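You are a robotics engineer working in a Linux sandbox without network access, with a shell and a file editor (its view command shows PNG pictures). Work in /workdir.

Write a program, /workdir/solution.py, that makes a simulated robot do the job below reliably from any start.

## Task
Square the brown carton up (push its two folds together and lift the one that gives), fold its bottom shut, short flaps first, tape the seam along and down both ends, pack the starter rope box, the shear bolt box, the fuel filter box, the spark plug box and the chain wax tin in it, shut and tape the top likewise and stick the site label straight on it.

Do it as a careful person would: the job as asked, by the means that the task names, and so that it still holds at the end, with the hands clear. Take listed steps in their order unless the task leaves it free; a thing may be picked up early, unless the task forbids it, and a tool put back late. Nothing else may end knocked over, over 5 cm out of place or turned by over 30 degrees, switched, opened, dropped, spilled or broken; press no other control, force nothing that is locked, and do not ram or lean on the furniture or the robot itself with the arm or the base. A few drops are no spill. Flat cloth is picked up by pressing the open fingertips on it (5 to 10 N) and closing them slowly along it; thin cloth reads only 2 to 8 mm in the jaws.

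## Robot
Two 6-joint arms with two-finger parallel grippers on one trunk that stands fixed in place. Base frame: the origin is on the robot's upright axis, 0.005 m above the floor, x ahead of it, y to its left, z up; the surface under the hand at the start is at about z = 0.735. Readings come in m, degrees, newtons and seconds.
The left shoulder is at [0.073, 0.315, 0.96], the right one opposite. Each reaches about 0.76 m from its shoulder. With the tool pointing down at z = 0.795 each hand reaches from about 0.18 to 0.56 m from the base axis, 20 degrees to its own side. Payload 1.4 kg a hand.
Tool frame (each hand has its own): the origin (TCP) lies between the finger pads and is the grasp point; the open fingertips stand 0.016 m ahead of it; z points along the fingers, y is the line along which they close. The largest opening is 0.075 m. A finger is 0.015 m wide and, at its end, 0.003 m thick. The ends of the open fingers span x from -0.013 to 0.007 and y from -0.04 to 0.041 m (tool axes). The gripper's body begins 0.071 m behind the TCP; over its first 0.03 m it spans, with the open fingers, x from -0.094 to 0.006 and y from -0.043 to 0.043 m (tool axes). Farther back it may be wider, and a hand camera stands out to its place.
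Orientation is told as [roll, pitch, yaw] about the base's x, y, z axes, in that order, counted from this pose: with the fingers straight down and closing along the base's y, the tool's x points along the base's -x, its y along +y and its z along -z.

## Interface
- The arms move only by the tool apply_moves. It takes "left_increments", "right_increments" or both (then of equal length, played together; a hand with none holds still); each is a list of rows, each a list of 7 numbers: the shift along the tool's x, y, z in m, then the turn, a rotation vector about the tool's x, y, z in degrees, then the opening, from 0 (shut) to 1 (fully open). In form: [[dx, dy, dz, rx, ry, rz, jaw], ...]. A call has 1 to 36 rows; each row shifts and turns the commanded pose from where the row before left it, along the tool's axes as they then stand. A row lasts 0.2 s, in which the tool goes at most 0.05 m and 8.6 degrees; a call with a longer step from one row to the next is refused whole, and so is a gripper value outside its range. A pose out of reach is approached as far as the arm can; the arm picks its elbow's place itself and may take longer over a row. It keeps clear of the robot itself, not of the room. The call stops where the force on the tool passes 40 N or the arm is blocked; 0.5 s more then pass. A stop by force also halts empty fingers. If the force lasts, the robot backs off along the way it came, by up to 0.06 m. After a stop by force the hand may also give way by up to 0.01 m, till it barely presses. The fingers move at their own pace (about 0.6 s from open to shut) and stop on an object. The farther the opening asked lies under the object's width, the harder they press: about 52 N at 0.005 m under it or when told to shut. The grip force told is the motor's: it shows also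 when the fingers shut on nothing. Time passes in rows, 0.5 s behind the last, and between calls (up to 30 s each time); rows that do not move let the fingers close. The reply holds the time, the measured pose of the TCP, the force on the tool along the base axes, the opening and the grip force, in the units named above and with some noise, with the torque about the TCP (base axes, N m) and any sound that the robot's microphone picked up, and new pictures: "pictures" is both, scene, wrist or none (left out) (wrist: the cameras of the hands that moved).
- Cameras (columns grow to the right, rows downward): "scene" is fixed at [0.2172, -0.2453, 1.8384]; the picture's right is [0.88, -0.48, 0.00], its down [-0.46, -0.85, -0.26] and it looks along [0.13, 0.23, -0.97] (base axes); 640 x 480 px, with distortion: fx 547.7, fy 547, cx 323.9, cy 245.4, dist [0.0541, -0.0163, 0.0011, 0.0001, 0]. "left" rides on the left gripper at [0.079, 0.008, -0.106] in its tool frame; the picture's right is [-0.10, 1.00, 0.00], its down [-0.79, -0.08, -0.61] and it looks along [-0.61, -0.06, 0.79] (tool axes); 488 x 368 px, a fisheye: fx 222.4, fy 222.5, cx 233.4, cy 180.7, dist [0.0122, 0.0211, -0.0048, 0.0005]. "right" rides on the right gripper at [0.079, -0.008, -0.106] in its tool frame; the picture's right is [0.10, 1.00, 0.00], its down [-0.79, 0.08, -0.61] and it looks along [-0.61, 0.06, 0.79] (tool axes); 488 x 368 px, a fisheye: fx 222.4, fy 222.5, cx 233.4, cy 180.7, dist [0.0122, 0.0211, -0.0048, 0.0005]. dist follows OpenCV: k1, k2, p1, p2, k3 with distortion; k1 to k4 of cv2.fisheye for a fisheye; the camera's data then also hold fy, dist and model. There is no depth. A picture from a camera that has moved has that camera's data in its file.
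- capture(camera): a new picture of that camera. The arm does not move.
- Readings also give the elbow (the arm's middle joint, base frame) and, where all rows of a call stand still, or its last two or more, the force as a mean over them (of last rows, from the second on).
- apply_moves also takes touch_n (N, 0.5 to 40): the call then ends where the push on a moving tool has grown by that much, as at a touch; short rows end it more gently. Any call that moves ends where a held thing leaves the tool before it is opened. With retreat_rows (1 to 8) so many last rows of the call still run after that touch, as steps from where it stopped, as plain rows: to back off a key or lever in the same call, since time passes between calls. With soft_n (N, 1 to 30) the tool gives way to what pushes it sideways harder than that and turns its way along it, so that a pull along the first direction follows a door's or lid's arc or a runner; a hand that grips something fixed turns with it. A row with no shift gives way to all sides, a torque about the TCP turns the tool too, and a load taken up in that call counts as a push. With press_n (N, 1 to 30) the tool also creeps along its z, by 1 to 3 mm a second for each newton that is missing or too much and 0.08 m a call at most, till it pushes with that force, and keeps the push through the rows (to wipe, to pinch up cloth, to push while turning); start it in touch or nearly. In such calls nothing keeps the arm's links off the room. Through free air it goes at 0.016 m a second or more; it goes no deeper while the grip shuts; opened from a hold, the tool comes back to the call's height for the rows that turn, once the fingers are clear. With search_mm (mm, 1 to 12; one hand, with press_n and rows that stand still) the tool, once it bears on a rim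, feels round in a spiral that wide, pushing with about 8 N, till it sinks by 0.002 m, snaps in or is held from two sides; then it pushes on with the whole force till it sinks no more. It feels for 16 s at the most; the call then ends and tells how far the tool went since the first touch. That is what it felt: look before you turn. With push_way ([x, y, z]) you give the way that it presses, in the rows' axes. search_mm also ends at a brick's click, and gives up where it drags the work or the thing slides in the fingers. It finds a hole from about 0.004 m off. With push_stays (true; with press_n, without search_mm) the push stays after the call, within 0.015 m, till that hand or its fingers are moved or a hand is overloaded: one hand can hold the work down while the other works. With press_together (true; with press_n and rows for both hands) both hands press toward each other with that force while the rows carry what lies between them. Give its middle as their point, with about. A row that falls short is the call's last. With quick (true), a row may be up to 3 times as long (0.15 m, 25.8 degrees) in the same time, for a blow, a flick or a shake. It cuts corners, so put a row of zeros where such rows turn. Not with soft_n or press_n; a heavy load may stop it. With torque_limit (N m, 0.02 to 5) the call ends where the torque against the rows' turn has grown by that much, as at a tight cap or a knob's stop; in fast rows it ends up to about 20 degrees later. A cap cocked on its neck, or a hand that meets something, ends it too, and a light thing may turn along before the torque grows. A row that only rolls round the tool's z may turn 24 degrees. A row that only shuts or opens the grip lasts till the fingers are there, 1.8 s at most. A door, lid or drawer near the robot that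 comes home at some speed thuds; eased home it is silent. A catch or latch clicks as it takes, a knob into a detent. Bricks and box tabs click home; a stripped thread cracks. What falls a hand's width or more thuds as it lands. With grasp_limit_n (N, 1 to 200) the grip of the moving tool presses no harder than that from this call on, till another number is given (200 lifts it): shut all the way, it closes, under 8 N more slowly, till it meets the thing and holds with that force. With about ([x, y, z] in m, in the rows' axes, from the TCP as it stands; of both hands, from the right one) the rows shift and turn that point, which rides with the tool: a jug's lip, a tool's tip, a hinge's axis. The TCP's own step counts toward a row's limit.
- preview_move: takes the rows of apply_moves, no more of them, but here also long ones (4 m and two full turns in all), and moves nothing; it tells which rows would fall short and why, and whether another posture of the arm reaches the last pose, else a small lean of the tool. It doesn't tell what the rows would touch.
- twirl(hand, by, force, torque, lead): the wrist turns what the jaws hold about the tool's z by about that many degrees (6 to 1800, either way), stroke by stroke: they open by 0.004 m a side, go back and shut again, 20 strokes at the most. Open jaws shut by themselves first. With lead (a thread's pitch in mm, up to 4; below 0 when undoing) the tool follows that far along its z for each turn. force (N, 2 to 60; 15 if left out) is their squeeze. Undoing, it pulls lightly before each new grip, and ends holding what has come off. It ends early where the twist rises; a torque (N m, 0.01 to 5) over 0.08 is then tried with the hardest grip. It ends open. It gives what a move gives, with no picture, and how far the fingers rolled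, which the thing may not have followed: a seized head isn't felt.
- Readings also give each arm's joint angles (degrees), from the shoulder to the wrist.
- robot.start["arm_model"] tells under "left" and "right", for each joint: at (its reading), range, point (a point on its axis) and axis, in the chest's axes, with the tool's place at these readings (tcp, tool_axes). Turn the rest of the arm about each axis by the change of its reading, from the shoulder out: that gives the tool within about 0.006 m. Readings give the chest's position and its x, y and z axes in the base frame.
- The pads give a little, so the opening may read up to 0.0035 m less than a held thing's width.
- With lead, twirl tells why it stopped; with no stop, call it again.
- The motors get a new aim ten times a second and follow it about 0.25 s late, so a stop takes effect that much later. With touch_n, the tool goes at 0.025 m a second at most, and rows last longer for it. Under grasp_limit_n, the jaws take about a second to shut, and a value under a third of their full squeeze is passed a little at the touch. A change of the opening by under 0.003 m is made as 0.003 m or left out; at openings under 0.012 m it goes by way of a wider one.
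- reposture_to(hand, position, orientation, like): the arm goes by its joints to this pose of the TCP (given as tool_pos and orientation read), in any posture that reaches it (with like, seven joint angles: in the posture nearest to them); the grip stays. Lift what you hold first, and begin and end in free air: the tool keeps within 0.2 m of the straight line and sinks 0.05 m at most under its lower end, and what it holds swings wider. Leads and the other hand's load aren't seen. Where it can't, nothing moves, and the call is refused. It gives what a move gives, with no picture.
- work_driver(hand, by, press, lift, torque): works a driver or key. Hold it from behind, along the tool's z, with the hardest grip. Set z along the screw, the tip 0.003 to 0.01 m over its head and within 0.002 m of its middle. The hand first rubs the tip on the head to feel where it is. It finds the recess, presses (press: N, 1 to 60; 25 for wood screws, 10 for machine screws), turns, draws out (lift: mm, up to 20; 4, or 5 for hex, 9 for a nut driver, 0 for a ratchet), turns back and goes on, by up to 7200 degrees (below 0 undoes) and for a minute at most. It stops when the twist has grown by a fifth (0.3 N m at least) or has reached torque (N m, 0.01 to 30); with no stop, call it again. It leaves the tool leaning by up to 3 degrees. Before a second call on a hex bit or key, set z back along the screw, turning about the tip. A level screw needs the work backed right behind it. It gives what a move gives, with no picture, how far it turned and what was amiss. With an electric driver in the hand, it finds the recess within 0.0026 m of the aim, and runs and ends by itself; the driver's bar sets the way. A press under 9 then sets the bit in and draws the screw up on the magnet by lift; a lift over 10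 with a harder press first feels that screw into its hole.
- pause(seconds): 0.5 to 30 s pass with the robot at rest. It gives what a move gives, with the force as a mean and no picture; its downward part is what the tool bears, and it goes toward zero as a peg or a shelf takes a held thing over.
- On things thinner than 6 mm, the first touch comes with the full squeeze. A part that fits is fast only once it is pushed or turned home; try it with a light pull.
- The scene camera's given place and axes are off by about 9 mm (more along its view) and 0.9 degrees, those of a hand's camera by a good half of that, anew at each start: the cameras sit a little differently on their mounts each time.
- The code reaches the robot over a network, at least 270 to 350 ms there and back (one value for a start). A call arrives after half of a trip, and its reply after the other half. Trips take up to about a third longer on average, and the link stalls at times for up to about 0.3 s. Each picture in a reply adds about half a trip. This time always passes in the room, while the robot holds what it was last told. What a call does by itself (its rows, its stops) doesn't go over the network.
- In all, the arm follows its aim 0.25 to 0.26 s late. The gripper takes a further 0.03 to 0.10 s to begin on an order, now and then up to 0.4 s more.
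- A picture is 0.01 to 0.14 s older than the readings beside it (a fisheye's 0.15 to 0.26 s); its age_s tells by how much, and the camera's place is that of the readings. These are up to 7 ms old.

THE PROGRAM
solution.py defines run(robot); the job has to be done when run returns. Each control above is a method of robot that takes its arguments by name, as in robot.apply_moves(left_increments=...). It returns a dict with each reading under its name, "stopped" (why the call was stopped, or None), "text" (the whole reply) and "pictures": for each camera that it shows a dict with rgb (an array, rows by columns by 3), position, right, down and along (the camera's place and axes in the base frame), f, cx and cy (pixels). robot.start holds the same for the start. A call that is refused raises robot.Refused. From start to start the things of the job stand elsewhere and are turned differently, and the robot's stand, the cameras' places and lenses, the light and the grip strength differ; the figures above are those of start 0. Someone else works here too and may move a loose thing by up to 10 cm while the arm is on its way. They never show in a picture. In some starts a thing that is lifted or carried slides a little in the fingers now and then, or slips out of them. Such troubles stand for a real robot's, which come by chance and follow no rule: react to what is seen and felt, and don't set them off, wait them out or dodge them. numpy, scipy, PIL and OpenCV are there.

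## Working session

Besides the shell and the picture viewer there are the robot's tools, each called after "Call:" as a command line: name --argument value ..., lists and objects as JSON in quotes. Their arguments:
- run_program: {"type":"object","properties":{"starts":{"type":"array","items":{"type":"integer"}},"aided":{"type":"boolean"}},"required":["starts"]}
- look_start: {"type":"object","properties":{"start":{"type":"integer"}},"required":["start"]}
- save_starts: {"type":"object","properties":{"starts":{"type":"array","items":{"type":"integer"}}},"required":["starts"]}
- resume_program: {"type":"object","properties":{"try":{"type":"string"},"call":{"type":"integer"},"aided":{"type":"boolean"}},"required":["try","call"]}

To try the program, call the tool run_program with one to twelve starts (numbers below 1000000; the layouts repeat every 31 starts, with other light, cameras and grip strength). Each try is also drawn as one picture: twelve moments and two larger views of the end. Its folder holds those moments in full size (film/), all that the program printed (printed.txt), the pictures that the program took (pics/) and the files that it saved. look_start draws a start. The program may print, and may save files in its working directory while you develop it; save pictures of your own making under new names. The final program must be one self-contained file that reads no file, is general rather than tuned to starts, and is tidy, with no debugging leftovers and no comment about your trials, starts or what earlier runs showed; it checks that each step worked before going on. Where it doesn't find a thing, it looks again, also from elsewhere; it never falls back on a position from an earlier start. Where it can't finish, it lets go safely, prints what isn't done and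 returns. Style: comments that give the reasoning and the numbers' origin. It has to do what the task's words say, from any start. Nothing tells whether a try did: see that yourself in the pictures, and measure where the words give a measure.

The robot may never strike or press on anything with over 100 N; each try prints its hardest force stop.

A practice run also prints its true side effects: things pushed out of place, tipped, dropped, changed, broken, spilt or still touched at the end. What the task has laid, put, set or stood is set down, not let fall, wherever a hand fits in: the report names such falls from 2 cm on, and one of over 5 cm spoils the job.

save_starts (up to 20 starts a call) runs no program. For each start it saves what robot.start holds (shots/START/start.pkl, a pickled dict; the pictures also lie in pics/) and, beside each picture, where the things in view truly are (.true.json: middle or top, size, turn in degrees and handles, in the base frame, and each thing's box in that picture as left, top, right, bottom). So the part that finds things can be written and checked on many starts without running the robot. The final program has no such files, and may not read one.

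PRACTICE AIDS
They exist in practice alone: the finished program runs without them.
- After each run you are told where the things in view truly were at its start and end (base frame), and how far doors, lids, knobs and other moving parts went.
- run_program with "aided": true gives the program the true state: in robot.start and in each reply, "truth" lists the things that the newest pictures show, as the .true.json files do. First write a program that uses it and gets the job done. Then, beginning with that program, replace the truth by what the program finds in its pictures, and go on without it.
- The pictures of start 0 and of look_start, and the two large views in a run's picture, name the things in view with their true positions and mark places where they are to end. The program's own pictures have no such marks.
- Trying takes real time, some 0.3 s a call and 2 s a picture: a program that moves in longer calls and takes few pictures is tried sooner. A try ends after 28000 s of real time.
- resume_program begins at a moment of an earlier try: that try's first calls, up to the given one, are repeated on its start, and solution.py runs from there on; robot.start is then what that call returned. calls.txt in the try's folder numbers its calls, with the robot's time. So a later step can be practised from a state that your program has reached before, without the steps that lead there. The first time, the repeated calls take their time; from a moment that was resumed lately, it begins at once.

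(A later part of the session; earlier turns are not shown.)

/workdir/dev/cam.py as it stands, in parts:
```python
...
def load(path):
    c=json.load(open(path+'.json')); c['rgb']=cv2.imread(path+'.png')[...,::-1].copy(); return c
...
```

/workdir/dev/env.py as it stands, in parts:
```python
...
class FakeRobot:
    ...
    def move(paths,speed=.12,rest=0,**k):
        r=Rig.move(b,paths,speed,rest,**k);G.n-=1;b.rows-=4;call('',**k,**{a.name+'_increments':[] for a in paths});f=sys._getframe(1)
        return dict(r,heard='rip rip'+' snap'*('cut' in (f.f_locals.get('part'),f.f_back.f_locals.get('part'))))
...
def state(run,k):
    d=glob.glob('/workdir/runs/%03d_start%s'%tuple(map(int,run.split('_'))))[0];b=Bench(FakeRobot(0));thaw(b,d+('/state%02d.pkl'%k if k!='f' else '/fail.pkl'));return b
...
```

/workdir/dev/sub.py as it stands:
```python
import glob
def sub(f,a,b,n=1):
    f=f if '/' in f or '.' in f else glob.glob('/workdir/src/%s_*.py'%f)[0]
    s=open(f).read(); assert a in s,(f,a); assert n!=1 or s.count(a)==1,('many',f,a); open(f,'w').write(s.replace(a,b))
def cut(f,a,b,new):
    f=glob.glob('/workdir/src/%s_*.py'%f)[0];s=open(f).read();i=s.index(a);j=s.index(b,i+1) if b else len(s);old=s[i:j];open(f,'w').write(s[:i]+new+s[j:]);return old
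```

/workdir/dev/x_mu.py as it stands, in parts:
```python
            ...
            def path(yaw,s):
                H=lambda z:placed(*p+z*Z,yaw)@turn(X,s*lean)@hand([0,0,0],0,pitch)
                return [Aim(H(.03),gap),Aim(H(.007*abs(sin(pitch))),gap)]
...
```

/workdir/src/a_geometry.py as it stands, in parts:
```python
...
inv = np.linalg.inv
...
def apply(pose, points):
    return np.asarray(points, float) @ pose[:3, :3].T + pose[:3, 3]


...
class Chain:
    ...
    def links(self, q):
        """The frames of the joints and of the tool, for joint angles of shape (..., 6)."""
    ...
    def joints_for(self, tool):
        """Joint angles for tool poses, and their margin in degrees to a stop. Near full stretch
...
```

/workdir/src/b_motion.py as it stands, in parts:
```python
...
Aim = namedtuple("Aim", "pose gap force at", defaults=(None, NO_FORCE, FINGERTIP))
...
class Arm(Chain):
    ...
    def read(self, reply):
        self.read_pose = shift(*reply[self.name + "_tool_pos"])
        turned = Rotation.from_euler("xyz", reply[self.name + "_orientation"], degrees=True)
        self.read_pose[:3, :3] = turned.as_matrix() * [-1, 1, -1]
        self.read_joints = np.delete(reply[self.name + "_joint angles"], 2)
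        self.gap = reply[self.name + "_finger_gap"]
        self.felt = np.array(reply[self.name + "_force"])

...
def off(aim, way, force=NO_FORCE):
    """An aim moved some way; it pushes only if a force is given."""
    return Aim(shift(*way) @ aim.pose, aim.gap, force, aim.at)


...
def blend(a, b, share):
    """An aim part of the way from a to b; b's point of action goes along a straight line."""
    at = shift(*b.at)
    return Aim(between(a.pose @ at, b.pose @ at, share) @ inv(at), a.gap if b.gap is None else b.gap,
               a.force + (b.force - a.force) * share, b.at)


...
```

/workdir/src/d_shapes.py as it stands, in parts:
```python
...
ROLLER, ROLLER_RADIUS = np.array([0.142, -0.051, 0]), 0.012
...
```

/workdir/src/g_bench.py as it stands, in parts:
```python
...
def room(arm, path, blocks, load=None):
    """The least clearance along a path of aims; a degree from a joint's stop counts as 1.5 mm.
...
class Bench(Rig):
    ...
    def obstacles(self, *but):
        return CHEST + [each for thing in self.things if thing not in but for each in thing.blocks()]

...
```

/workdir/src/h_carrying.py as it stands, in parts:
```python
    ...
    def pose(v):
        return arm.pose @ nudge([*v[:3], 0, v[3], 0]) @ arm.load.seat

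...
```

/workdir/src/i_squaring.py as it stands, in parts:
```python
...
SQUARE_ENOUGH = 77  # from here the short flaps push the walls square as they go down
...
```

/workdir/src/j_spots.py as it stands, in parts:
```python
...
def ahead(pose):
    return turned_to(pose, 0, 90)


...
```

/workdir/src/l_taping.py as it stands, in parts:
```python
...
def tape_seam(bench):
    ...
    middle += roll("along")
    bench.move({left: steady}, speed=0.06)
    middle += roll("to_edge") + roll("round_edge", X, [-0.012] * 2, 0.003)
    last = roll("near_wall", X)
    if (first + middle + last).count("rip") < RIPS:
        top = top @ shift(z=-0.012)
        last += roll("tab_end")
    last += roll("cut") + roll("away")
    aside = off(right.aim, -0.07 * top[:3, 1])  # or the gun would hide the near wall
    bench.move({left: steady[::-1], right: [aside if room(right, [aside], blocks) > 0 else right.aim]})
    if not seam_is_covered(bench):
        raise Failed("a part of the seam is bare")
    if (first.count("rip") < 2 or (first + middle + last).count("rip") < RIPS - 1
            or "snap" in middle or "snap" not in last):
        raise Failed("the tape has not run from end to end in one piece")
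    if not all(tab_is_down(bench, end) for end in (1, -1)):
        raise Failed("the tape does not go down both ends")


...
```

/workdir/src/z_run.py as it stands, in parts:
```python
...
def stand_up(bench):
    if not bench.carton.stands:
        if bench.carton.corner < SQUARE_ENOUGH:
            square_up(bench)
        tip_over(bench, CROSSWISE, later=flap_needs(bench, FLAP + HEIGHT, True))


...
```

View /workdir/v/a.png

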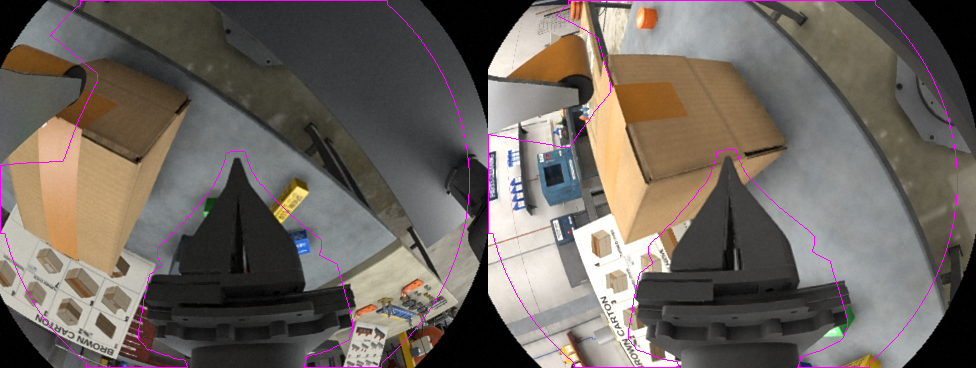

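```bash
cd /workdir && cat > /tmp/e.py <<'E'
exec(open('/workdir/dev/sub.py').read())
sub('l','''    aside = off(right.aim, -0.07 * top[:3, 1])  # or the gun would hide the near wall
    bench.move({left: steady[::-1], right: [aside if room(right, [aside], blocks) > 0 else right.aim]})
''','''    bench.move({left: steady[::-1]})
    aside = Aim(right.links(right.joints - [20, 10, 0, 0, 0, 0])[-1])  # or the gun would hide the near wall
    if room(right, [aside], bench.obstacles()) > 0:
        bench.move({right: [aside]})
''')
sub('z','''        if bench.carton.corner < SQUARE_ENOUGH:
''','''        if bench.carton.corner < SQUARE_ENOUGH - 7:  # when it is carried it loses a few degrees
''')
E
python3 /tmp/e.py; cat > /tmp/t3.py <<'E'
exec(open('/workdir/dev/env.py').read())
for d in sorted(glob.glob('/workdir/runs/149_start*')):
  for k in (6,16):
    if not os.path.exists(d+'/state%02d.pkl'%k): continue
    b=state('149_'+d.split('start')[-1],k);r=b.right
    a=Aim(r.links(r.joints - [20, 10, 0, 0, 0, 0])[-1])
    top=ahead(b.carton.top);print(d[-3:],k,apply(inv(top)@a.pose@r.load.seat,ROLLER), round(room(r,[a],b.obstacles()),3),r.joints_for(a.pose)[1].round(), np.round([room(r,[blend(r.aim,a,s)],b.obstacles()) for s in (0,.3,.6)],3))
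E
python3 /tmp/t3.py; cat src/n_label.py
```

```text
150 6 [-0.119 -0.089  0.069] 0.023 16.0 [0.022 0.022 0.023]
150 16 [-0.11  -0.094  0.074] 0.043 29.0 [0.039 0.041 0.039]
151 6 [-0.122 -0.109  0.081] 0.031 21.0 [0.033 0.032 0.032]
151 16 [-0.124 -0.131  0.069] 0.04 27.0 [0.027 0.03  0.034]
152 6 [-0.119 -0.098  0.063] 0.029 20.0 [0.028 0.028 0.028]
152 16 [-0.116 -0.117  0.083] 0.049 33.0 [0.038 0.042 0.044]
153 6 [-0.088 -0.086  0.074] 0.005 4.0 [0.008 0.007 0.006]
153 16 [-0.123 -0.097  0.066] 0.029 19.0 [0.027 0.027 0.027]
154 6 [-0.121 -0.097  0.072] 0.021 14.0 [0.023 0.022 0.021]
154 16 [-0.13  -0.115  0.062] 0.038 26.0 [0.027 0.029 0.033]
155 6 [-0.121 -0.085  0.059] 0.023 15.0 [0.021 0.021 0.021]
155 16 [-0.116 -0.11   0.072] 0.042 28.0 [0.031 0.033 0.034]
156 6 [-0.119 -0.114  0.079] 0.043 29.0 [0.033 0.037 0.041]
156 16 [-0.107 -0.111  0.086] 0.046 31.0 [0.04  0.043 0.046]
157 6 [-0.137 -0.102  0.077] 0.02 13.0 [0.022 0.021 0.02 ]
157 16 [-0.112 -0.125  0.084] 0.045 30.0 [0.034 0.039 0.043]
158 6 [-0.12  -0.087  0.058] 0.023 16.0 [0.023 0.022 0.022]
158 16 [-0.115 -0.115  0.069] 0.043 28.0 [0.027 0.029 0.031]
159 6 [-0.108 -0.081  0.077] 0.024 16.0 [0.027 0.026 0.026]
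159 16 [-0.124 -0.109  0.066] 0.041 27.0 [0.028 0.03  0.033]
160 6 [-0.126 -0.102  0.081] 0.033 22.0 [0.033 0.033 0.033]
160 16 [-0.126 -0.132  0.075] 0.042 28.0 [0.029 0.034 0.039]


# ---------------------------------------------------------------- the label

# The label is pinched by its faces, at the end that stands out of the feeder. The fingers dip by a
# little more than their wedge, so that they can bring that end down on the carton; the rest of the
# label then hangs at HANG degrees. The hand may be turned in the label's plane and lie on either side.
PINCH, DIP, HANG = -0.043, 30, 43
LABEL_GRIPS = [(abs(yaw) / 6000, turn(Y, DIP) @ hand(0 * Z, yaw - roll, 0, roll))
               for yaw in (15, 0, -15, -30, -45, -60) for roll in (90, -90)]
# The leaflet shows it in the middle of a long flap; out of reach, another place on the top will do.
LABEL_PLACES = [(np.hypot(x, y) / 8, shift(x, 0.03 - y, CARD)) for x in (0, 0.04, -0.04, 0.02, -0.02) for y in (0, 0.03)]


def peeling_path(label, grip):
    """The fingers rise as they shut, since they bend the label's end up."""
    return [Aim(label.pose @ shift(PINCH + x, 0, z - 0.003) @ grip, gap) for x, z, gap in (
        (-0.04, 0.03, 0.03), (-0.03, 0, 0.03), (0, 0, 0.03), *[(0.003, 0.007, 0)] * 2,
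        (-0.03, 0.005, 0), (-0.04, 0.03, 0), (-0.04, 0.11, 0))]


def laying_path(place, grip):
    """The label's far end lands first and the rest is swung down about it; the fingers draw out."""
    def at(angle, gap=0.0, x=0.0, y=0.0, z=0.0):
        return Aim(place @ shift(LABEL_HALF[0] + x, y, z) @ turn(Y, angle) @ shift(PINCH - LABEL_HALF[0])
                   @ turn(Y, -angle) @ grip, gap)
    return [at(HANG, z=0.05), *(at(angle) for angle in (HANG, 30, 17, 5)),
            *[at(5, 0.012, z=0.004)] * 3, at(5, 0.012, -0.032, 0, 0.006), at(5, 0.012, -0.032, 0.1, 0.03)]


def dabbing_paths(place, spots):
    """Two fingertips press on each of some spots."""
    for yaw, pitch in itertools.product((80, 65, 95, 50), (30, 40, 50)):
        def at(x, y, z, force=0):
            return touching(place, [x, y, z - 0.003], hand(0 * Z, yaw, pitch), [0.006, 0, TIP], -force * Z, 0.019)
        yield abs(yaw - 80) / 5000 + (pitch - 30) / 5000, [
            at(*spots[0], 0.05),
            *(at(*spot, *how) for spot in spots for how in ((0.012, 0), (0, 0), (0, 6), (0, 6), (0, 0), (0.012, 0))),
            at(*spots[-1], 0.05)]


def label_grips(bench, blocks):
    return [(cost + AMPLE - min(spare, AMPLE), grip) for cost, grip in LABEL_GRIPS
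            for spare in [room(bench.left, peeling_path(bench.label, grip), blocks, Load())] if spare > 0]


def label_needs(bench, height, places=LABEL_PLACES[:1]):
    grips = label_grips(bench, bench.obstacles(bench.label, bench.carton, *bench.loose))
    return [Need(bench.left, [(cost + extra, laying_path(shift(z=height) @ place, grip))
                              for cost, grip in grips for extra, place in places]),
            Need(bench.right, list(dabbing_paths(shift(z=height), [(0.08, 0.05)])))]


def lay_label(bench):
    """The right hand holds the label's middle down while the left one comes off its glue."""
    left, right = bench.arms
    carton, label = bench.carton, bench.label

    def best_hold(place, grip):
        blocks, lay = bench.obstacles(carton), laying_path(ahead(carton.top) @ place, grip)
        spare, beside = room(left, lay, blocks, Load()), swept_by(left, lay[4:5], Load())
        return rate(dabbing_paths(ahead(carton.top) @ place, [(0.038, 0), (0.002, 0)]), lambda path: min(
            spare, room(right, path, blocks), 3 * room(right, path[:9], beside)) if spare > 0 else spare)

    def best_place(grip):
        return rate(LABEL_PLACES, lambda place: best_hold(place, grip).room)

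    if bench.label_place is not None:
        return
    if not left.load.blocks:
        bench.loose = []  # the gun is back in its place
        bring(bench, LENGTHWISE, label_needs(bench, carton.top[2, 3], LABEL_PLACES[:6:2]))
        grip = choose(label_grips(bench, bench.obstacles(label)), lambda grip: best_place(grip).room, "take the label")
        from_afar = bench.views_of(label.pose[:3, 3], [left], 0.28)
        bench.find(label, from_afar)
        bench.reach_for(label, lambda: {left: peeling_path(label, grip)})
        label.refit(from_afar + bench.look([left]))  # from here alone it is seen almost edge on
        path = peeling_path(label, grip)
        bench.move({left: path[:3]}, speed=0.05)
        for aim in path[3:]:
            with contextlib.suppress(Failed):  # once a finger is on its glue, there is no way back
                bench.move({left: [aim]}, speed=0.04, grasp_limit_n=20)
            LOG('  peel', STATE(bench, [left]))
        if coloured(bench.look([left]), "white", apply(label.pose, sheet(0, 0.05, -0.03, 0.03))) > 0.5:
            raise Failed("the label is still on the feeder")
        hanging = [block(0, 0.1, -0.04, 0.04, -0.01, 0.01, inv(grip) @ turn(Y, HANG))]
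        left.load = Load(seat=inv(grip), blocks=hanging, balls=balls_on(hanging))
        LOG('  label grip', [k for k, (_, each) in enumerate(LABEL_GRIPS) if each is grip], best_place(grip)[1])
    grip = inv(left.load.seat)
    place = needed(best_place(grip).option, "lay the label")
    hold = carried(inv(ahead(carton.top)), best_hold(place, grip).option)
    bench.find(carton, bench.views_of(carton.top[:3, 3], [right], 0.33, 15))
    lay = bench.reach_for(carton, lambda: {left: laying_path(ahead(carton.top) @ place, grip)})[left]
    hold = carried(ahead(carton.top), hold)
    bench.move({left: lay[:5]}, speed=0.05)
    left.load, bench.label_place = Load(), place
    try:
        bench.travel({right: hold[0]})
        bench.move({right: hold[:11]}, speed=0.05)
    finally:
        bench.move({left: lay[5:]}, speed=0.04)
    bench.move({right: hold[11:]}, speed=0.05)


def see_label(bench):
    """Find the label on the carton's top; returns how far it is askew."""
    carton = bench.carton
    views = bench.views_of(carton.top[:3, 3], bench.arms, 0.33)
    bench.find(carton, views)
    found = fit(views, lambda v: {"white": apply(ahead(carton.top) @ bench.label_place @ placed(*v), LABEL_SHEET)},
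                [0, 0, 0, 0], [0.02, 0.02, 0.005, 10], FROM_AFAR)
    LOG('  label', found[:3], G.truth.get('site label', {}).get('yaw'), TRUE()[-28:])
    if found.match < 0.4:
        raise Failed("the label is not to be seen on the carton")
    bench.label_place = bench.label_place @ placed(*found.values * [1, 1, 0, 1])
    return abs(yaw_of(bench.label_place))


def press_label(bench):
    see_label(bench)
    spots = list(itertools.product((-0.038, 0, 0.038), (0, -0.024, 0.024)))
    bench.move(bench.reach_for_carton(lambda arm: dabbing_paths(ahead(bench.carton.top) @ bench.label_place, spots),
                                      "press the label on", [bench.right]), speed=0.05)
    if (askew := see_label(bench)) > 5:
        print(f"The label is {askew:.0f} degrees askew.")
```

```bash
cd /workdir && diff -r /tmp/src_bak23 src; cat src/a_geometry.py src/c_cameras.py
```

```text
diff -r /tmp/src_bak23/l_taping.py src/l_taping.py
168a169,171
>     aside = Aim(right.links(right.joints - [20, 10, 0, 0, 0, 0])[-1])  # or the gun would hide the near wall
>     if room(right, [aside], bench.obstacles()) > 0:
>         bench.move({right: [aside]})
diff -r /tmp/src_bak23/m_packing.py src/m_packing.py
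44c44
<     def best_for(load, brush=0.02):
---
>     def best_for(load, brush=0.02, most_turn=180):
49,50c49,52
<         return rate(packing_paths(turned_to(carton.pose, CROSSWISE), load), lambda path: min(
<             room(arm, path, blocks, load), (room(arm, path, walls, load) + brush) / 2))
---
>         options = [(cost, path) for cost, path in packing_paths(turned_to(carton.pose, CROSSWISE), load)
>                    if norm(change_of(arm.aim.pose, path[0].pose)[3:]) <= most_turn]
>         return rate(options, lambda path: min(room(arm, path, blocks, load),
>                                               (room(arm, path, walls, load) + brush) / 2))
62c64
<         path, seat = needed(best_for(arm.load).option, f"pack the {good.name}"), arm.load.seat
---
>         path, seat = needed(best_for(arm.load, most_turn=90).option, f"pack the {good.name}"), arm.load.seat
diff -r /tmp/src_bak23/z_run.py src/z_run.py
7c7
<         if bench.carton.corner < SQUARE_ENOUGH:
---
>         if bench.carton.corner < SQUARE_ENOUGH - 7:  # when it is carried it loses a few degrees
"""Square up a carton, fold and tape its bottom, pack it, fold and tape its top, label it.

Lengths are in metres, angles in degrees, forces in newtons; a pose is a 4 x 4 matrix. Places are
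told in the table frame: the base frame, raised so that the table's top is at z = 0.
"""
import contextlib
import copy
import itertools
from collections import namedtuple

import cv2
import numpy as np
from scipy.linalg import block_diag
from scipy.optimize import minimize
from scipy.sparse import coo_matrix
from scipy.sparse.csgraph import connected_components, dijkstra
from scipy.spatial.transform import Rotation


class Failed(Exception):
    """A step did not do what it should."""


# ---------------------------------------------------------------- geometry

X, Y, Z = np.eye(3)
inv = np.linalg.inv


def cos(degrees):
    return np.cos(np.radians(degrees))


def sin(degrees):
    return np.sin(np.radians(degrees))


def norm(v):
    return np.linalg.norm(v, axis=-1)


def unit(v):
    return v / np.maximum(norm(v), 1e-12)[..., None]


def wrap(degrees, period=360):
    return (degrees + period / 2) % period - period / 2


def shift(x=0.0, y=0.0, z=0.0):
    pose = np.eye(4)
    pose[:3, 3] = x, y, z
    return pose


def turn(axis, degrees):
    """A turn about X, Y or Z; an array of angles gives an array of poses."""
    i, j = (np.argmax(axis) + [1, 2]) % 3
    pose = np.zeros(np.shape(degrees) + (4, 4)) + np.eye(4)
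    pose[..., i, i] = pose[..., j, j] = cos(degrees)
    pose[..., j, i] = sin(degrees)
    pose[..., i, j] = -pose[..., j, i]
    return pose


def nudge(change):
    """The pose for a shift and a rotation vector, six numbers in all."""
    pose = shift(*change[:3])
    pose[:3, :3] = Rotation.from_rotvec(change[3:6], degrees=True).as_matrix()
    return pose


def change_of(a, b):
    """The six numbers for which a @ nudge(...) is b."""
    step = inv(a) @ b
    return np.r_[step[:3, 3], Rotation.from_matrix(step[:3, :3]).as_rotvec(degrees=True)]


def between(a, b, share):
    return a @ nudge(change_of(a, b) * share)


def placed(x, y, z, yaw):
    return shift(x, y, z) @ turn(Z, yaw)


def yaw_of(pose):
    return np.degrees(np.arctan2(pose[..., 1, 0], pose[..., 0, 0]))


def upright(pose):
    """The pose on the table under one that is nearly level."""
    return placed(*pose[:2, 3], 0, yaw_of(pose))


def apply(pose, points):
    return np.asarray(points, float) @ pose[:3, :3].T + pose[:3, 3]


# ---------------------------------------------------------------- the arms' kinematics

# Sizes and ranges are those of robot.start["arm_model"]. Its third joint never moves and is left
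# out; the forearm is cranked against the elbow's reading.
SIDES = {"left": 1, "right": -1}
UPPER_ARM, FOREARM, WRIST_LINK, CRANK = 0.264, 0.2522, 0.0738, 13.76
WRIST_TO_TCP = np.array([0.044, 0.0, 0.1664])
JOINT_LOW = np.array([-148, -88, 2, -88, 2, -118])
JOINT_HIGH = np.array([173, 118, 175, 88, 178, 118])
TIP = 0.016  # the fingertips stand this far ahead of the TCP
OPENING = 0.075


class Chain:
    """The six moving joints of the arm on one side."""

    def __init__(self, side, table_height=0.0):
        self.side = side
        self.axes = np.array([-side * Z, Y, Y, Y, -side * X, -side * Z])
        self.shoulder = shift(0.06, 0.3 * side, 0.96 - table_height)

    def links(self, q):
        """The frames of the joints and of the tool, for joint angles of shape (..., 6)."""
        q = np.moveaxis(np.asarray(q, float), -1, 0)
        steps = [self.shoulder @ turn(Z, -self.side * q[0]),
                 shift(0.02) @ turn(Y, q[1]),
                 shift(z=UPPER_ARM) @ turn(Y, q[2] - CRANK),
                 shift(z=FOREARM) @ turn(Y, q[3] + CRANK),
                 shift(z=WRIST_LINK) @ turn(X, -self.side * (q[4] - 90)),
                 turn(Z, -self.side * q[5]),
                 shift(*WRIST_TO_TCP)]
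        return np.stack(list(itertools.accumulate(steps, np.matmul)), -3)

    def joints_for(self, tool):
        """Joint angles for tool poses, and their margin in degrees to a stop. Near full stretch
        the readings are poor; there 2.5 mm count as a degree."""
        tool = inv(self.shoulder) @ tool
        wrist = tool[..., :3, 3] - tool[..., :3, :3] @ WRIST_TO_TCP
        swing = np.degrees(np.arctan2(wrist[..., 1], wrist[..., 0]))
        local = turn(Z, -swing) @ tool
        slope = np.degrees(np.arctan2(local[..., 0, 2], local[..., 2, 2])) % 360
        bend = np.degrees(np.arcsin(np.clip(-local[..., 1, 2], -1, 1)))
        roll = np.degrees(np.arctan2(local[..., 1, 0], local[..., 1, 1]))
        out = norm(wrist[..., :2]) - 0.02 - WRIST_LINK * sin(slope)
        up = wrist[..., 2] - WRIST_LINK * cos(slope)
        span = np.hypot(out, up)
        elbow = (span ** 2 - UPPER_ARM ** 2 - FOREARM ** 2) / (2 * UPPER_ARM * FOREARM)
        elbow = np.degrees(np.arccos(np.clip(elbow, -1, 1)))
        lift = np.degrees(np.arctan2(out, up)
                          - np.arctan2(FOREARM * sin(elbow), UPPER_ARM + FOREARM * cos(elbow)))
        q = np.stack([-self.side * swing, lift, elbow + CRANK, slope - lift - elbow - CRANK,
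                      90 - self.side * bend, -self.side * roll], -1)
        margin = np.minimum(q - JOINT_LOW, JOINT_HIGH - q).min(-1)
        return q, np.minimum(margin, (UPPER_ARM + FOREARM - span) * 400)

    def torques(self, frames, point, force):
        """The joint torques that a force at a point gives."""
        axes = (frames[..., :6, :3, :3] @ self.axes[..., None])[..., 0]
        return (axes * np.cross(point - frames[..., :6, :3, 3], force)).sum(-1)

    def own_weight(self, frames):
        """Joint torques from the links' weights (estimated from their sizes), at their middles."""
        ends = frames[:, :3, 3]
        middles = np.vstack([(ends[1:5] + ends[2:6]) / 2, apply(frames[5], [0.015, 0, 0.075])])
        weights = np.array([12.7, 9.8, 4.4, 3.9, 6.9])
        return np.tril(self.torques(frames, middles[:, None], -weights[:, None, None] * Z), 1).sum(0)


def hand(point, yaw=0.0, pitch=0.0, lean=0.0):
    """The tool pose with the fingertips at a point. From straight down, the fingers are swung to
    the left by lean, forward by pitch, and the whole is turned about the upright by yaw."""
    return placed(*point, yaw) @ turn(Y, -pitch) @ turn(X, lean) @ turn(Y, 180) @ shift(z=-TIP)


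# ---------------------------------------------------------------- the cameras and their calibration

def camera_pose(picture):
    pose = shift(*picture["position"])
    axes = np.column_stack([picture["right"], picture["down"], picture["along"]])
    pose[:3, :3] = Rotation.from_matrix(axes).as_matrix()
    return pose


class View:
    """A picture from a hand's fisheye camera, with the state of both arms when it was taken."""

    def __init__(self, picture, arm, arms):
        self.rgb = np.ascontiguousarray(picture["rgb"], np.uint8)
        self.focal = np.array([picture["f"], picture["fy"]])
        self.centre = np.array([picture["cx"], picture["cy"]])
        self.lens = np.r_[picture["dist"][::-1], 1]
        self.arm = arm
        self.states = {each: (each.joints - each.zero_error, each.gap) for each in arms}
        self.loads = {each: each.load for each in arms}
        self.maps = {}
        self.place()

    def joints(self, arm):
        return self.states[arm][0] + arm.zero_error

    def place(self):
        self.pose = self.arm.links(self.joints(self.arm))[-1] @ self.arm.mount
        self.inverse = inv(self.pose)

    def project(self, points):
        return self.pixels(apply(self.inverse, points))

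    def pixels(self, points):
        """Where points of the camera's frame show."""
        angle = np.minimum(np.arctan2(norm(points[..., :2]), points[..., 2]), 1.6)
        radius = angle * np.polyval(self.lens, angle ** 2)
        return unit(points[..., :2]) * radius[..., None] * self.focal + self.centre

    def rays(self, pixels):
        flat = (pixels - self.centre) / self.focal
        angles = np.linspace(0, 1.6, 400)
        angle = np.interp(norm(flat), angles * np.polyval(self.lens, angles ** 2), angles)[..., None]
        return np.concatenate([unit(flat) * np.sin(angle), np.cos(angle)], -1)


def features(view, sisters):
    """SIFT features as rays and descriptors. What stays dark in all pictures of one camera is its
    own gripper or the lens's rim, and is left out."""
    usual = np.percentile([other.rgb[..., 1] for other in sisters], 85, axis=0)
    free = cv2.erode(np.uint8(usual > 0.6 * np.median(usual)), np.ones((9, 9)))
    sift = cv2.SIFT_create(1500, contrastThreshold=0.015)
    points, marks = sift.detectAndCompute(cv2.cvtColor(view.rgb, cv2.COLOR_RGB2GRAY), free)
    # OpenCV's doubling of the picture moves its key points by a quarter of a pixel.
    return (view.rays(np.array([point.pt for point in points]) - 0.25),
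            np.sqrt(marks / marks.sum(1, keepdims=True)))


def matches(one, two, pose_one, pose_two):
    """Index pairs of features that look alike and agree with one motion of the camera."""
    alike = one[1] @ two[1].T
    i, j = np.arange(len(alike)), alike.argmax(1)
    best, mutual = alike[i, j], alike.argmax(0)[j] == i
    alike[i, j] = 0
    a, b = one[0] @ pose_one[:3, :3].T, two[0][j] @ pose_two[:3, :3].T
    roughly = np.abs(np.cross(a, b) @ unit(pose_two[:3, 3] - pose_one[:3, 3])) < 0.25
    keep = mutual & (1 - best < 0.7 * (1 - alike.max(1))) & roughly & ((a * b).sum(1) > 0.5)
    if keep.sum() < 15:
        return np.zeros((0, 2), int)
    a, b = one[0][keep], two[0][j[keep]]
    _, agree = cv2.findEssentialMat(a[:, :2] / a[:, 2:], b[:, :2] / b[:, 2:], np.eye(3),
                                    cv2.RANSAC, 0.99, 0.008)
    return np.c_[i, j][keep][(agree[:, 0] > 0) & (agree.sum() >= 12)]


def sightings(views):
    """For each sighting of a point seen three times or more: its view, its point and its ray."""
    found = [features(view, [v for v in views if v.arm is view.arm]) for view in views]
    poses = [view.pose for view in views]
    first = np.cumsum([0] + [len(rays) for rays, _ in found])
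    pairs = np.vstack([matches(found[a], found[b], poses[a], poses[b]) + first[[a, b]]
                       for a, b in itertools.combinations(range(len(views)), 2)])
    graph = coo_matrix((np.ones(len(pairs)), pairs.T), shape=(first[-1], first[-1]))
    point = connected_components(graph, directed=False)[1]
    keep = np.bincount(point)[point] >= 3
    return (np.repeat(np.arange(len(views)), np.diff(first))[keep],
            np.unique(point[keep], return_inverse=True)[1],
            np.vstack([rays for rays, _ in found])[keep])


def gather(shape, index, values):
    total = np.zeros(shape + values.shape[1:])
    np.add.at(total, index, values)
    return total


def calibrate(views, arms):
    """Find each arm's joint zeros and its camera's true seat by bundle adjustment on the room.

    Every camera pose is free, but tied to the pose that the corrected arm would give it; the two
    shoulders thus fix the frame. Returns the points that fit within a pixel or so.
    """
    seen, point, ray = sightings(views)
    count, points = len(views), point.max() + 1

    def shoulder_error(arm, own):
        """However far its zeros are off, a hand is only millimetres out in the usual posture."""
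        usual = np.array([0, 15, 90, 75, 90, 0])
        return own[12:] + (arm.links(usual) - arm.links(usual + own[:6]))[-1, :3, 3]

    def expected(view, errors):
        arm, own = view.arm, errors.reshape(2, 15)[arms.index(view.arm)]
        return (shift(*shoulder_error(arm, own)) @ arm.links(view.joints(arm) + own[:6])[-1]
                @ arm.mount @ nudge(own[6:12]))

    # How far zeros, seats and tools are said to be off, and what the play leaves unexplained.
    doubt = np.tile([0.4] * 3 + [3] * 3 + [0.004] * 3 + [0.35] * 3 + [0.003] * 3, 2)
    slack = np.tile([0.0006] * 3 + [0.11] * 3, count)
    errors = np.zeros(30)
    poses = np.array([view.pose for view in views])
    effect = np.vstack([np.transpose([change_of(pose, expected(view, e * 1e-4)) / 1e-4
                                      for e in np.eye(30)]) for view, pose in zip(views, poses)])
    tie = np.hstack([np.eye(6 * count), -effect]) / slack[:, None]
    where = gather((points,), point, (poses[seen] @ np.c_[ray, np.ones(len(ray))][..., None])[:, :3, 0])
    where /= np.bincount(point)[:, None]
    for sweep in range(36):
        axes = poses[seen, :3, :3]
        local = ((where[point] - poses[seen, :3, 3])[:, None] @ axes)[:, 0]
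        toward = unit(local)
        miss = (toward - ray)[..., None]
        # Sightings count less the more they miss, on a scale that shrinks to under a pixel.
        scale = max(0.003, 0.1 * 0.8 ** sweep)
        weight = (1 / (1 + (norm(toward - ray) / scale) ** 2) / max(0.002, scale / 3) ** 2)[:, None, None]
        across = (np.eye(3) - toward[:, :, None] * toward[:, None]) / norm(local)[:, None, None]
        by_point = across @ axes.mT
        by_pose = np.dstack([-across, np.radians(np.cross(np.eye(3), toward[:, None]))])
        # The points are eliminated from the normal equations, at first damped by their distance.
        distance = norm(where - poses[:, :3, 3].mean(0))
        loose = inv(gather((points,), point, weight * by_point.mT @ by_point)
                    + np.eye(3) / ((0.15 if sweep < 15 else 10) * distance[:, None, None]) ** 2)
        pull = gather((points,), point, weight * by_point.mT @ miss)
        shared = gather((count, points), (seen, point), weight * by_pose.mT @ by_point)
        passed, shared = (m.swapaxes(1, 2).reshape(6 * count, -1) for m in (shared @ loose, shared))
        normal = block_diag(*gather((count,), seen, weight * by_pose.mT @ by_pose)) - passed @ shared.T
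        slope = gather((count,), seen, weight * by_pose.mT @ miss).ravel() - passed @ pull.ravel()
        apart = np.ravel([change_of(expected(view, errors), pose) for view, pose in zip(views, poses)])
        step = -np.linalg.solve(block_diag(normal, np.diag(doubt ** -2)) + tie.T @ tie,
                                np.r_[slope, errors / doubt ** 2] + tie.T @ (apart / slack))
        step *= sweep > 2  # the points find their rough distance first
        errors += step[-30:]
        poses = poses @ [nudge(change) for change in step[:-30].reshape(count, 6)]
        stride = -(loose @ (pull + (step[:-30] @ shared).reshape(points, 3, 1)))[..., 0]
        where += unit(stride) * np.minimum(norm(stride), 0.4 * distance)[:, None]
    for arm, own in zip(arms, errors.reshape(2, 15)):
        arm.zero_error = arm.zero_error + own[:6]
        arm.mount = arm.mount @ nudge(own[6:12])
        arm.shoulder = shift(*shoulder_error(arm, own)) @ arm.shoulder
        arm.aim = arm.aim._replace(pose=arm.pose)
    for view in views:
        view.place()
    fitting = norm(toward - ray) < 0.006
    if fitting.mean() < 0.6:
        raise Failed("the cameras could not be calibrated")
    return where[np.bincount(point, fitting) >= 3]


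# Joint angles, alike for both arms, from which the cameras see the whole table from 0.3 m up.
# They differ enough in every joint to tell the joints' zero errors apart.
SURVEY = [[18, 10, 80, 70, 120, 23], [1, 8, 118, 65, 134, 23], [-43, 22, 64, 68, 92, -7],
          [-61, 20, 101, 70, 44, 6], [-36, -9, 137, 36, 45, 42], [3, 32, 88, 72, 44, 4],
          [17, -19, 130, 12, 81, -46], [51, -36, 126, 51, 100, -46], [-15, 15, 90, 73, 50, -92]]
```

```bash
cd /workdir && cat src/d_shapes.py; sed -n 110,220p src/e_sight.py
```

```text
# ---------------------------------------------------------------- shapes (measured in pictures)

def prism(outline, low, high):
    """The four-cornered faces of an upright prism over a convex outline."""
    count = len(outline)
    rings = [np.c_[outline, np.full(count, z)] for z in (low, high)]
    faces = [[rings[0][i - 1], rings[0][i], rings[1][i], rings[1][i - 1]] for i in range(count)]
    faces += [ring[[i, i + 1, -i - 2, -i - 1]] for ring in rings for i in range(count // 2 - 1)]
    return np.array(faces)


def rectangle(x0, x1, y0, y1):
    return np.array([[x0, y0], [x1, y0], [x1, y1], [x0, y1]])


def circle(x, y, radius, count=12):
    angles = np.arange(count) * 360 / count
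    return np.c_[x + radius * cos(angles), y + radius * sin(angles)]


def sheet(x0, x1, y0, y1, z=0.0):
    return np.c_[rectangle(x0, x1, y0, y1), np.full(4, z)][None]


def block(x0, x1, y0, y1, z0, z1, pose=np.eye(4)):
    """An obstacle: the pose of its middle and its half sizes."""
    low, high = np.array([x0, y0, z0]), np.array([x1, y1, z1])
    return pose @ shift(*(low + high) / 2), (high - low) / 2


def balls_along(a, b, radius, spacing=None):
    count = int(norm(np.subtract(b, a)) / (spacing or radius)) + 2
    return np.c_[np.linspace(a, b, count), np.full(count, radius)]


def balls_round(faces, spacing=0.02):
    """Small balls along the faces' edges."""
    balls = [balls_along(face[i - 1], face[i], 0.001, spacing) for face in faces for i in range(4)]
    return np.unique(np.vstack(balls).round(4), axis=0)


CUBE = prism(rectangle(-1, 1, -1, 1), -1, 1)


def balls_on(blocks):
    return balls_round(np.vstack([apply(pose, CUBE[:4] * half) for pose, half in blocks]), 0.03)


def moved(pose, balls):
    """Balls (x, y, z, radius) carried by one pose or by each of an array of poses."""
    centres = balls[:, :3] @ pose[..., :3, :3].mT + pose[..., None, :3, 3]
    return np.concatenate([centres, np.broadcast_to(balls[:, 3:], centres[..., :1].shape)], -1)


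def distance_to(blocks, balls):
    """The least gap between any of the blocks and each set of balls."""
    least = np.ones(balls.shape[:-2])
    for pose, half in blocks:
        out = np.abs((balls[..., :3] - pose[:3, 3]) @ pose[:3, :3]) - half
        gaps = norm(np.maximum(out, 0)) + np.minimum(out.max(-1), 0) - balls[..., 3]
        least = np.minimum(least, gaps.min(-1))
    return least


# A finger is a wedge: its sections' height over the tip, extent along -x, and thickness.
FINGER = np.vstack([sheet(-width, 0.006, 0, thick, TIP - height) for height, width, thick in [
    (0, 0.009, 0.003), (0.01, 0.016, 0.004), (0.02, 0.025, 0.006), (0.03, 0.035, 0.009),
    (0.042, 0.047, 0.015), (0.055, 0.062, 0.022), (0.07, 0.088, 0.032)]])
PALM = prism(circle(-0.044, 0, 0.052), TIP - 0.1, TIP - 0.07)
FINGER_BALLS = balls_round(FINGER, 0.025)
PALM_BALLS = np.vstack([
    balls_round(PALM[:12], 0.03),
    balls_along([-0.044, 0, -0.08], -WRIST_TO_TCP, 0.033),  # motors
    balls_along([-0.01, 0, -0.125], [0.07, 0, -0.125], 0.012),  # the camera's stalk
    [[0.086, 0, -0.115, 0.026]]])  # the camera
# The robot's beam, mast and shoulders, with the distance that it keeps from them.
CHEST = [block(-0.15, 0.17, -0.43, 0.43, 0.03, 0.115), block(-0.12, 0.1, -0.07, 0.07, -0.7, 1),
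         block(0, 0.13, 0.24, 0.36, 0, 0.28), block(0, 0.13, -0.36, -0.24, 0, 0.28)]


def body_balls(frames):
    """Balls that outline palm, wrist and forearm."""
    return np.concatenate([
        moved(frames[..., 6, :, :], PALM_BALLS),
        moved(frames[..., 4, :, :], balls_along([-0.07, 0, 0], [-0.045, 0, 0], 0.03)),
        moved(frames[..., 3, :, :], balls_along([0, 0, 0], WRIST_LINK * Z, 0.04)),
        moved(frames[..., 2, :, :], balls_along([-0.04, 0, 0], FOREARM * Z, 0.042))], -2)


def arm_balls(frames, gap, load=Load()):
    """The same with the fingers and what they hold."""
    finger = FINGER_BALLS + [0, gap / 2, 0, 0]
    front = np.vstack([finger, finger * [1, -1, 1, 1], load.balls])
    return np.concatenate([moved(frames[..., 6, :, :], front), body_balls(frames)], -2)


def arm_blocks(frames, gap, load):
    """An arm as an obstacle for the other one."""
    half = gap / 2
    in_tool = [block(-0.035, 0.006, -half - 0.009, half + 0.009, -0.014, TIP),
               block(-0.065, 0.006, -half - 0.025, half + 0.025, -0.054, -0.014),
               block(-0.096, 0.008, -0.052, 0.052, -0.084, -0.05),
               block(-0.077, -0.011, -0.033, 0.033, -0.2, -0.084),
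               block(-0.01, 0.11, -0.025, 0.025, -0.14, -0.09), *load.blocks]
    return ([(frames[6] @ pose, size) for pose, size in in_tool]
            + [block(-0.098, 0, -0.03, 0.03, -0.03, 0.03, frames[4])]
            + [block(-0.04, 0.04, -0.04, 0.04, -0.03, length + 0.03, frames[k])
               for k, length in ((2, FOREARM), (3, WRIST_LINK))])


# The carton: the walls' lengths between their hinges (on the inner faces) and their height, the
# flaps' depth, and the card. Short flaps are hinged one card lower, so that they lie underneath.
LONG, SHORT, HEIGHT, FLAP, CARD = 0.22, 0.15, 0.101, 0.075, 0.004
AJAR = 4.5  # flat, its walls meet at 2 degrees; pictures tell that angle to about 2 degrees


def carton_walls(corner=90.0):
    """Each wall's frame (x along it, y inward, z along the tube) and length, about the middle.
    In order: at -y, +x, +y and -x. corner is the angle at the fold between the last and first."""
    half = LONG / 2 * X, SHORT / 2 * np.array([cos(corner), sin(corner), 0])
    return [(placed(*-half[1], 0), LONG), (placed(*half[0], corner), SHORT),
            (placed(*half[1], 180), LONG), (placed(*-half[0], 180 + corner), SHORT)]


def carton_panels(corner, flaps):
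    """Frame, length and depth (along z) of the walls, the four flaps at +z and those at -z."""
    panels = []
    for k, (wall, length) in enumerate(carton_walls(corner)):
        rim = HEIGHT / 2 - CARD * (k % 2)
        panels += [(wall @ shift(z=-rim), length + CARD, 2 * rim)]
        panels += [(wall @ turn(Y, 180 * end) @ shift(z=rim) @ turn(X, -flaps[k + 4 * end]),
                    length - 0.006, FLAP) for end in (0, 1)]
    return panels


def carton_faces(corner, flaps):
    return np.array([apply(pose, [[-length / 2, y, 0], [length / 2, y, 0],
                                  [length / 2, y, depth], [-length / 2, y, depth]])
                     for pose, length, depth in carton_panels(corner, flaps) for y in (0, -CARD)])


def resting(pose, tilt, faces):
    """The frame of a tilted shape that rests on the table at a pose."""
    return pose @ shift(z=-apply(tilt, faces)[..., 2].min()) @ tilt


# The things to pack: colour and size. The tin is round.
GOODS = {"starter rope box": ("blue", (0.08, 0.054, 0.024)),
         "shear bolt box": ("red", (0.07, 0.048, 0.03)),
         "fuel filter box": ("green", (0.078, 0.04, 0.038)),
         "spark plug box": ("yellow", (0.088, 0.026, 0.026)),
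         "chain wax tin": ("orange", (0.054, 0.054, 0.035))}

# The tape gun as it lies on its side plate: x from the handle to the roller, z up from its middle.
GUN_HALF = 0.029
HANDLE_Y = -0.0176
ROLLER, ROLLER_RADIUS = np.array([0.142, -0.051, 0]), 0.012
HANDLE_SECTION = np.array([[0.008, -0.015], [0.011, -0.012], [0.011, 0.012], [0.008, 0.015]])  # one half
GUN_HANDLE = np.roll(prism(np.r_[HANDLE_SECTION, -HANDLE_SECTION] + [HANDLE_Y, 0], -0.1515, -0.022), 1, -1)
GUN_ROLL = prism(circle(0.039, 0.0075, 0.055, 16), -0.025, 0.024)
GUN_BOXES = [(-0.1535, -0.02, HANDLE_Y - 0.011, HANDLE_Y + 0.011, -GUN_HALF, GUN_HALF),
             (-0.016, 0.094, -0.048, 0.0625, -GUN_HALF, GUN_HALF),
             (0.094, 0.154, -0.063, -0.01, -GUN_HALF, GUN_HALF)]

# The label about its middle, x along it and away from the robot, and the feeder under it.
LABEL_HALF = np.array([0.057, 0.038])
LABEL_SHEET = sheet(-LABEL_HALF[0], LABEL_HALF[0], -LABEL_HALF[1], LABEL_HALF[1])
FEEDER_HEIGHT = 0.0755
FEEDER_BOXES = [(-0.033, 0.085, -0.06, 0.06, -FEEDER_HEIGHT, 0), (-0.057, 0, -0.045, 0.045, -0.015, 0)]

# The table's top about its middle; the leaflet, which leans back, about the middle of its foot.
TABLE_HALF = np.array([0.35, 0.65])
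TABLE_TOP = sheet(-TABLE_HALF[0], TABLE_HALF[0], -TABLE_HALF[1], TABLE_HALF[1], -0.003)
LEAFLET_SHEET = apply(turn(Y, -62), sheet(0, 0.3, -0.21, 0.21))
LEAFLET_BOXES = [(0.035 * k, 0.2, -0.21, 0.21, 0, 0.067 * (k + 1)) for k in range(4)]


def from_above(views, colour, height):
    """What the views say of a colour on a level plane; only what lies in it shows alike in all."""
    plane = np.dstack([GROUND, np.full(GROUND.shape[:2], height)])
    said = np.array([sample(evidence(view, colour), view.project(plane))
                     / norm(plane - view.pose[:3, 3]) ** 2 for view in views])
    return np.float32(said.sum(0) / (np.abs(said).sum(0) + 0.3))


def likely_places(plan, faces, yaws):
    """(score, x, y, yaw) for each yaw, best first: where the faces, seen from above, lie on the
    colour and have none of it round them."""
    reach = int(norm(faces[..., :2]).max() / CELL) + 4
    places = []
    for yaw in yaws:
        inside = np.zeros((2 * reach + 1,) * 2, np.float32)
        for face in apply(turn(Z, yaw), faces):
            cv2.fillPoly(inside, [np.int32((face[:, 1::-1] / CELL + reach) * 16)], 1, shift=4)
        around = cv2.dilate(inside, np.ones((7, 7))) - inside
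        score = cv2.filter2D(plan, -1, inside / inside.sum() - around / around.sum(),
                             borderType=cv2.BORDER_CONSTANT) / 2
        places.append((score.max(), *GROUND.reshape(-1, 2)[score.argmax()], yaw))
    return sorted(places, reverse=True)


def covering(views, colour, faces, x, y, yaw):
    """Shift and turn some faces from a rough place until they cover the most of a colour."""
    def uncovered(v):
        return -sum(evidence(view, colour)[silhouette(view, apply(placed(v[0], v[1], 0, v[2]), faces)) > 0].sum()
                    for view in views)

    simplex = [x, y, yaw] + np.eye(4, 3) * [0.04, 0.04, 15]
    return minimize(uncovered, simplex[-1], method="Nelder-Mead", options={"initial_simplex": simplex, "maxfev": 50}).x


def outline_misses(view, colour, faces, reach, in_sight):
    """Along a model's outline: which of its rim points show, their outward normals and lengths in
    the picture, and how far out (in pixels; nan if nowhere near) the colour ends there."""
    ends = view.project(rims(faces, 12))
    middles = ends[:, 1::2].reshape(-1, 2)
    along = (np.roll(ends[:, ::2], -1, 1) - ends[:, ::2]).reshape(-1, 2)
    normals = unit(along[:, ::-1] * [1, -1])
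    mask = np.float32(cv2.morphologyEx(silhouette(view, faces), cv2.MORPH_CLOSE, np.ones((9, 9))))
    sides = sample(mask, middles - 1.5 * normals) - sample(mask, middles + 1.5 * normals)
    shows = np.flatnonzero((np.abs(sides) > 0.6) & (sample(in_sight, middles) > 0))
    if not len(shows):
        return shows, np.zeros((0, 2)), np.zeros(0), np.zeros(0)
    normals = normals[shows] * np.sign(sides[shows, None])
    steps = np.arange(-reach - 3, reach + 3.1, 0.5)
    profile = sample(evidence(view, colour), middles[shows, None] + steps[:, None] * normals[:, None])
    runs = cv2.blur(profile, (5, 1))
    inner, outer = runs[:, 3:-9], -runs[:, 9:-3]
    edge = (inner + outer) * (np.minimum(inner, outer) > 0.25)
    best = (edge * (1 - 0.25 * (steps[6:-6] / max(reach, 8)) ** 2)).argmax(1)
    misses = np.where(edge.max(1) > 0, steps[6:-6][best], np.nan)
    return shows, normals, np.minimum(norm(along[shows]), 25), misses


Fit = namedtuple("Fit", "values match shown doubt")
# How far from the outline, in pixels, the edges are sought in each round of a fit.
FROM_AFAR = (30, 25, 20, 14, 10, 7, 5, 4, 3, 3)


def unscreened(view, point, blocks):
    """1 where a picture shows neither the robot nor one of the blocks that are nearer than a point."""
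    prepare(view)
    mask, eye = view.maps["unhidden"], view.pose[:3, 3]
    for pose, half in blocks:
        if norm(pose[:3, 3] - eye) < norm(point - eye):
            mask = mask & ~silhouette(view, apply(pose, CUBE * half))
    return mask


def fit(views, model, values, doubt, reaches=FROM_AFAR[3:], screens=()):
    """Adjust a model's values until its outlines lie on the colours' edges in all the views.

    model(values) gives {colour: faces}. match is the share of the outline that lies within two
    pixels of an edge, shown the outline's length in pixels, doubt what is left of the first doubt.
    """
    first, doubt = np.array(values, float), np.array(doubt, float)
    values = first.copy()
    middle = np.vstack(list(model(values).values())).mean((0, 1))
    sights = [unscreened(view, middle, screens) for view in views]
    for reach in reaches:
        parts = model(values)
        varied = [model(values + change) for change in np.diag(doubt * 1e-3)]
        normal, slope = np.eye(len(values)), (first - values) / doubt
        matched = shown = 0.0
        for colour, faces in parts.items():
            points = np.array([rims(each[colour], 12)[:, 1::2].reshape(-1, 3)
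                               for each in [parts] + varied])
            for view, in_sight in zip(views, sights):
                shows, normals, lengths, misses = outline_misses(view, colour, faces, max(reach, 6), in_sight)
                pixels = view.project(points[:, shows])
                effect = ((pixels[1:] - pixels[0]) * normals).sum(-1) / 1e-3
                # About every 20 pixels of outline count as one measurement good to a pixel; close
                # by, where a pixel is under 1.5 mm, that is the unit instead.
                size = np.maximum(0.0015 * view.focal[0] / norm(points[0, shows] - view.pose[:3, 3]), 1)
                lengths = lengths / size
                weights = np.nan_to_num(lengths / 20 / (size ** 2 + (2.5 * misses / reach) ** 2))
                normal += effect * weights @ effect.T
                slope += effect @ (weights * np.nan_to_num(misses))
                matched += lengths[np.abs(misses) <= 2 * size].sum()
                shown += lengths.sum()
        values += np.linalg.solve(normal, slope) * doubt
    return Fit(values, matched / max(shown, 1), shown, np.sqrt(np.diag(inv(normal))) * doubt)
```

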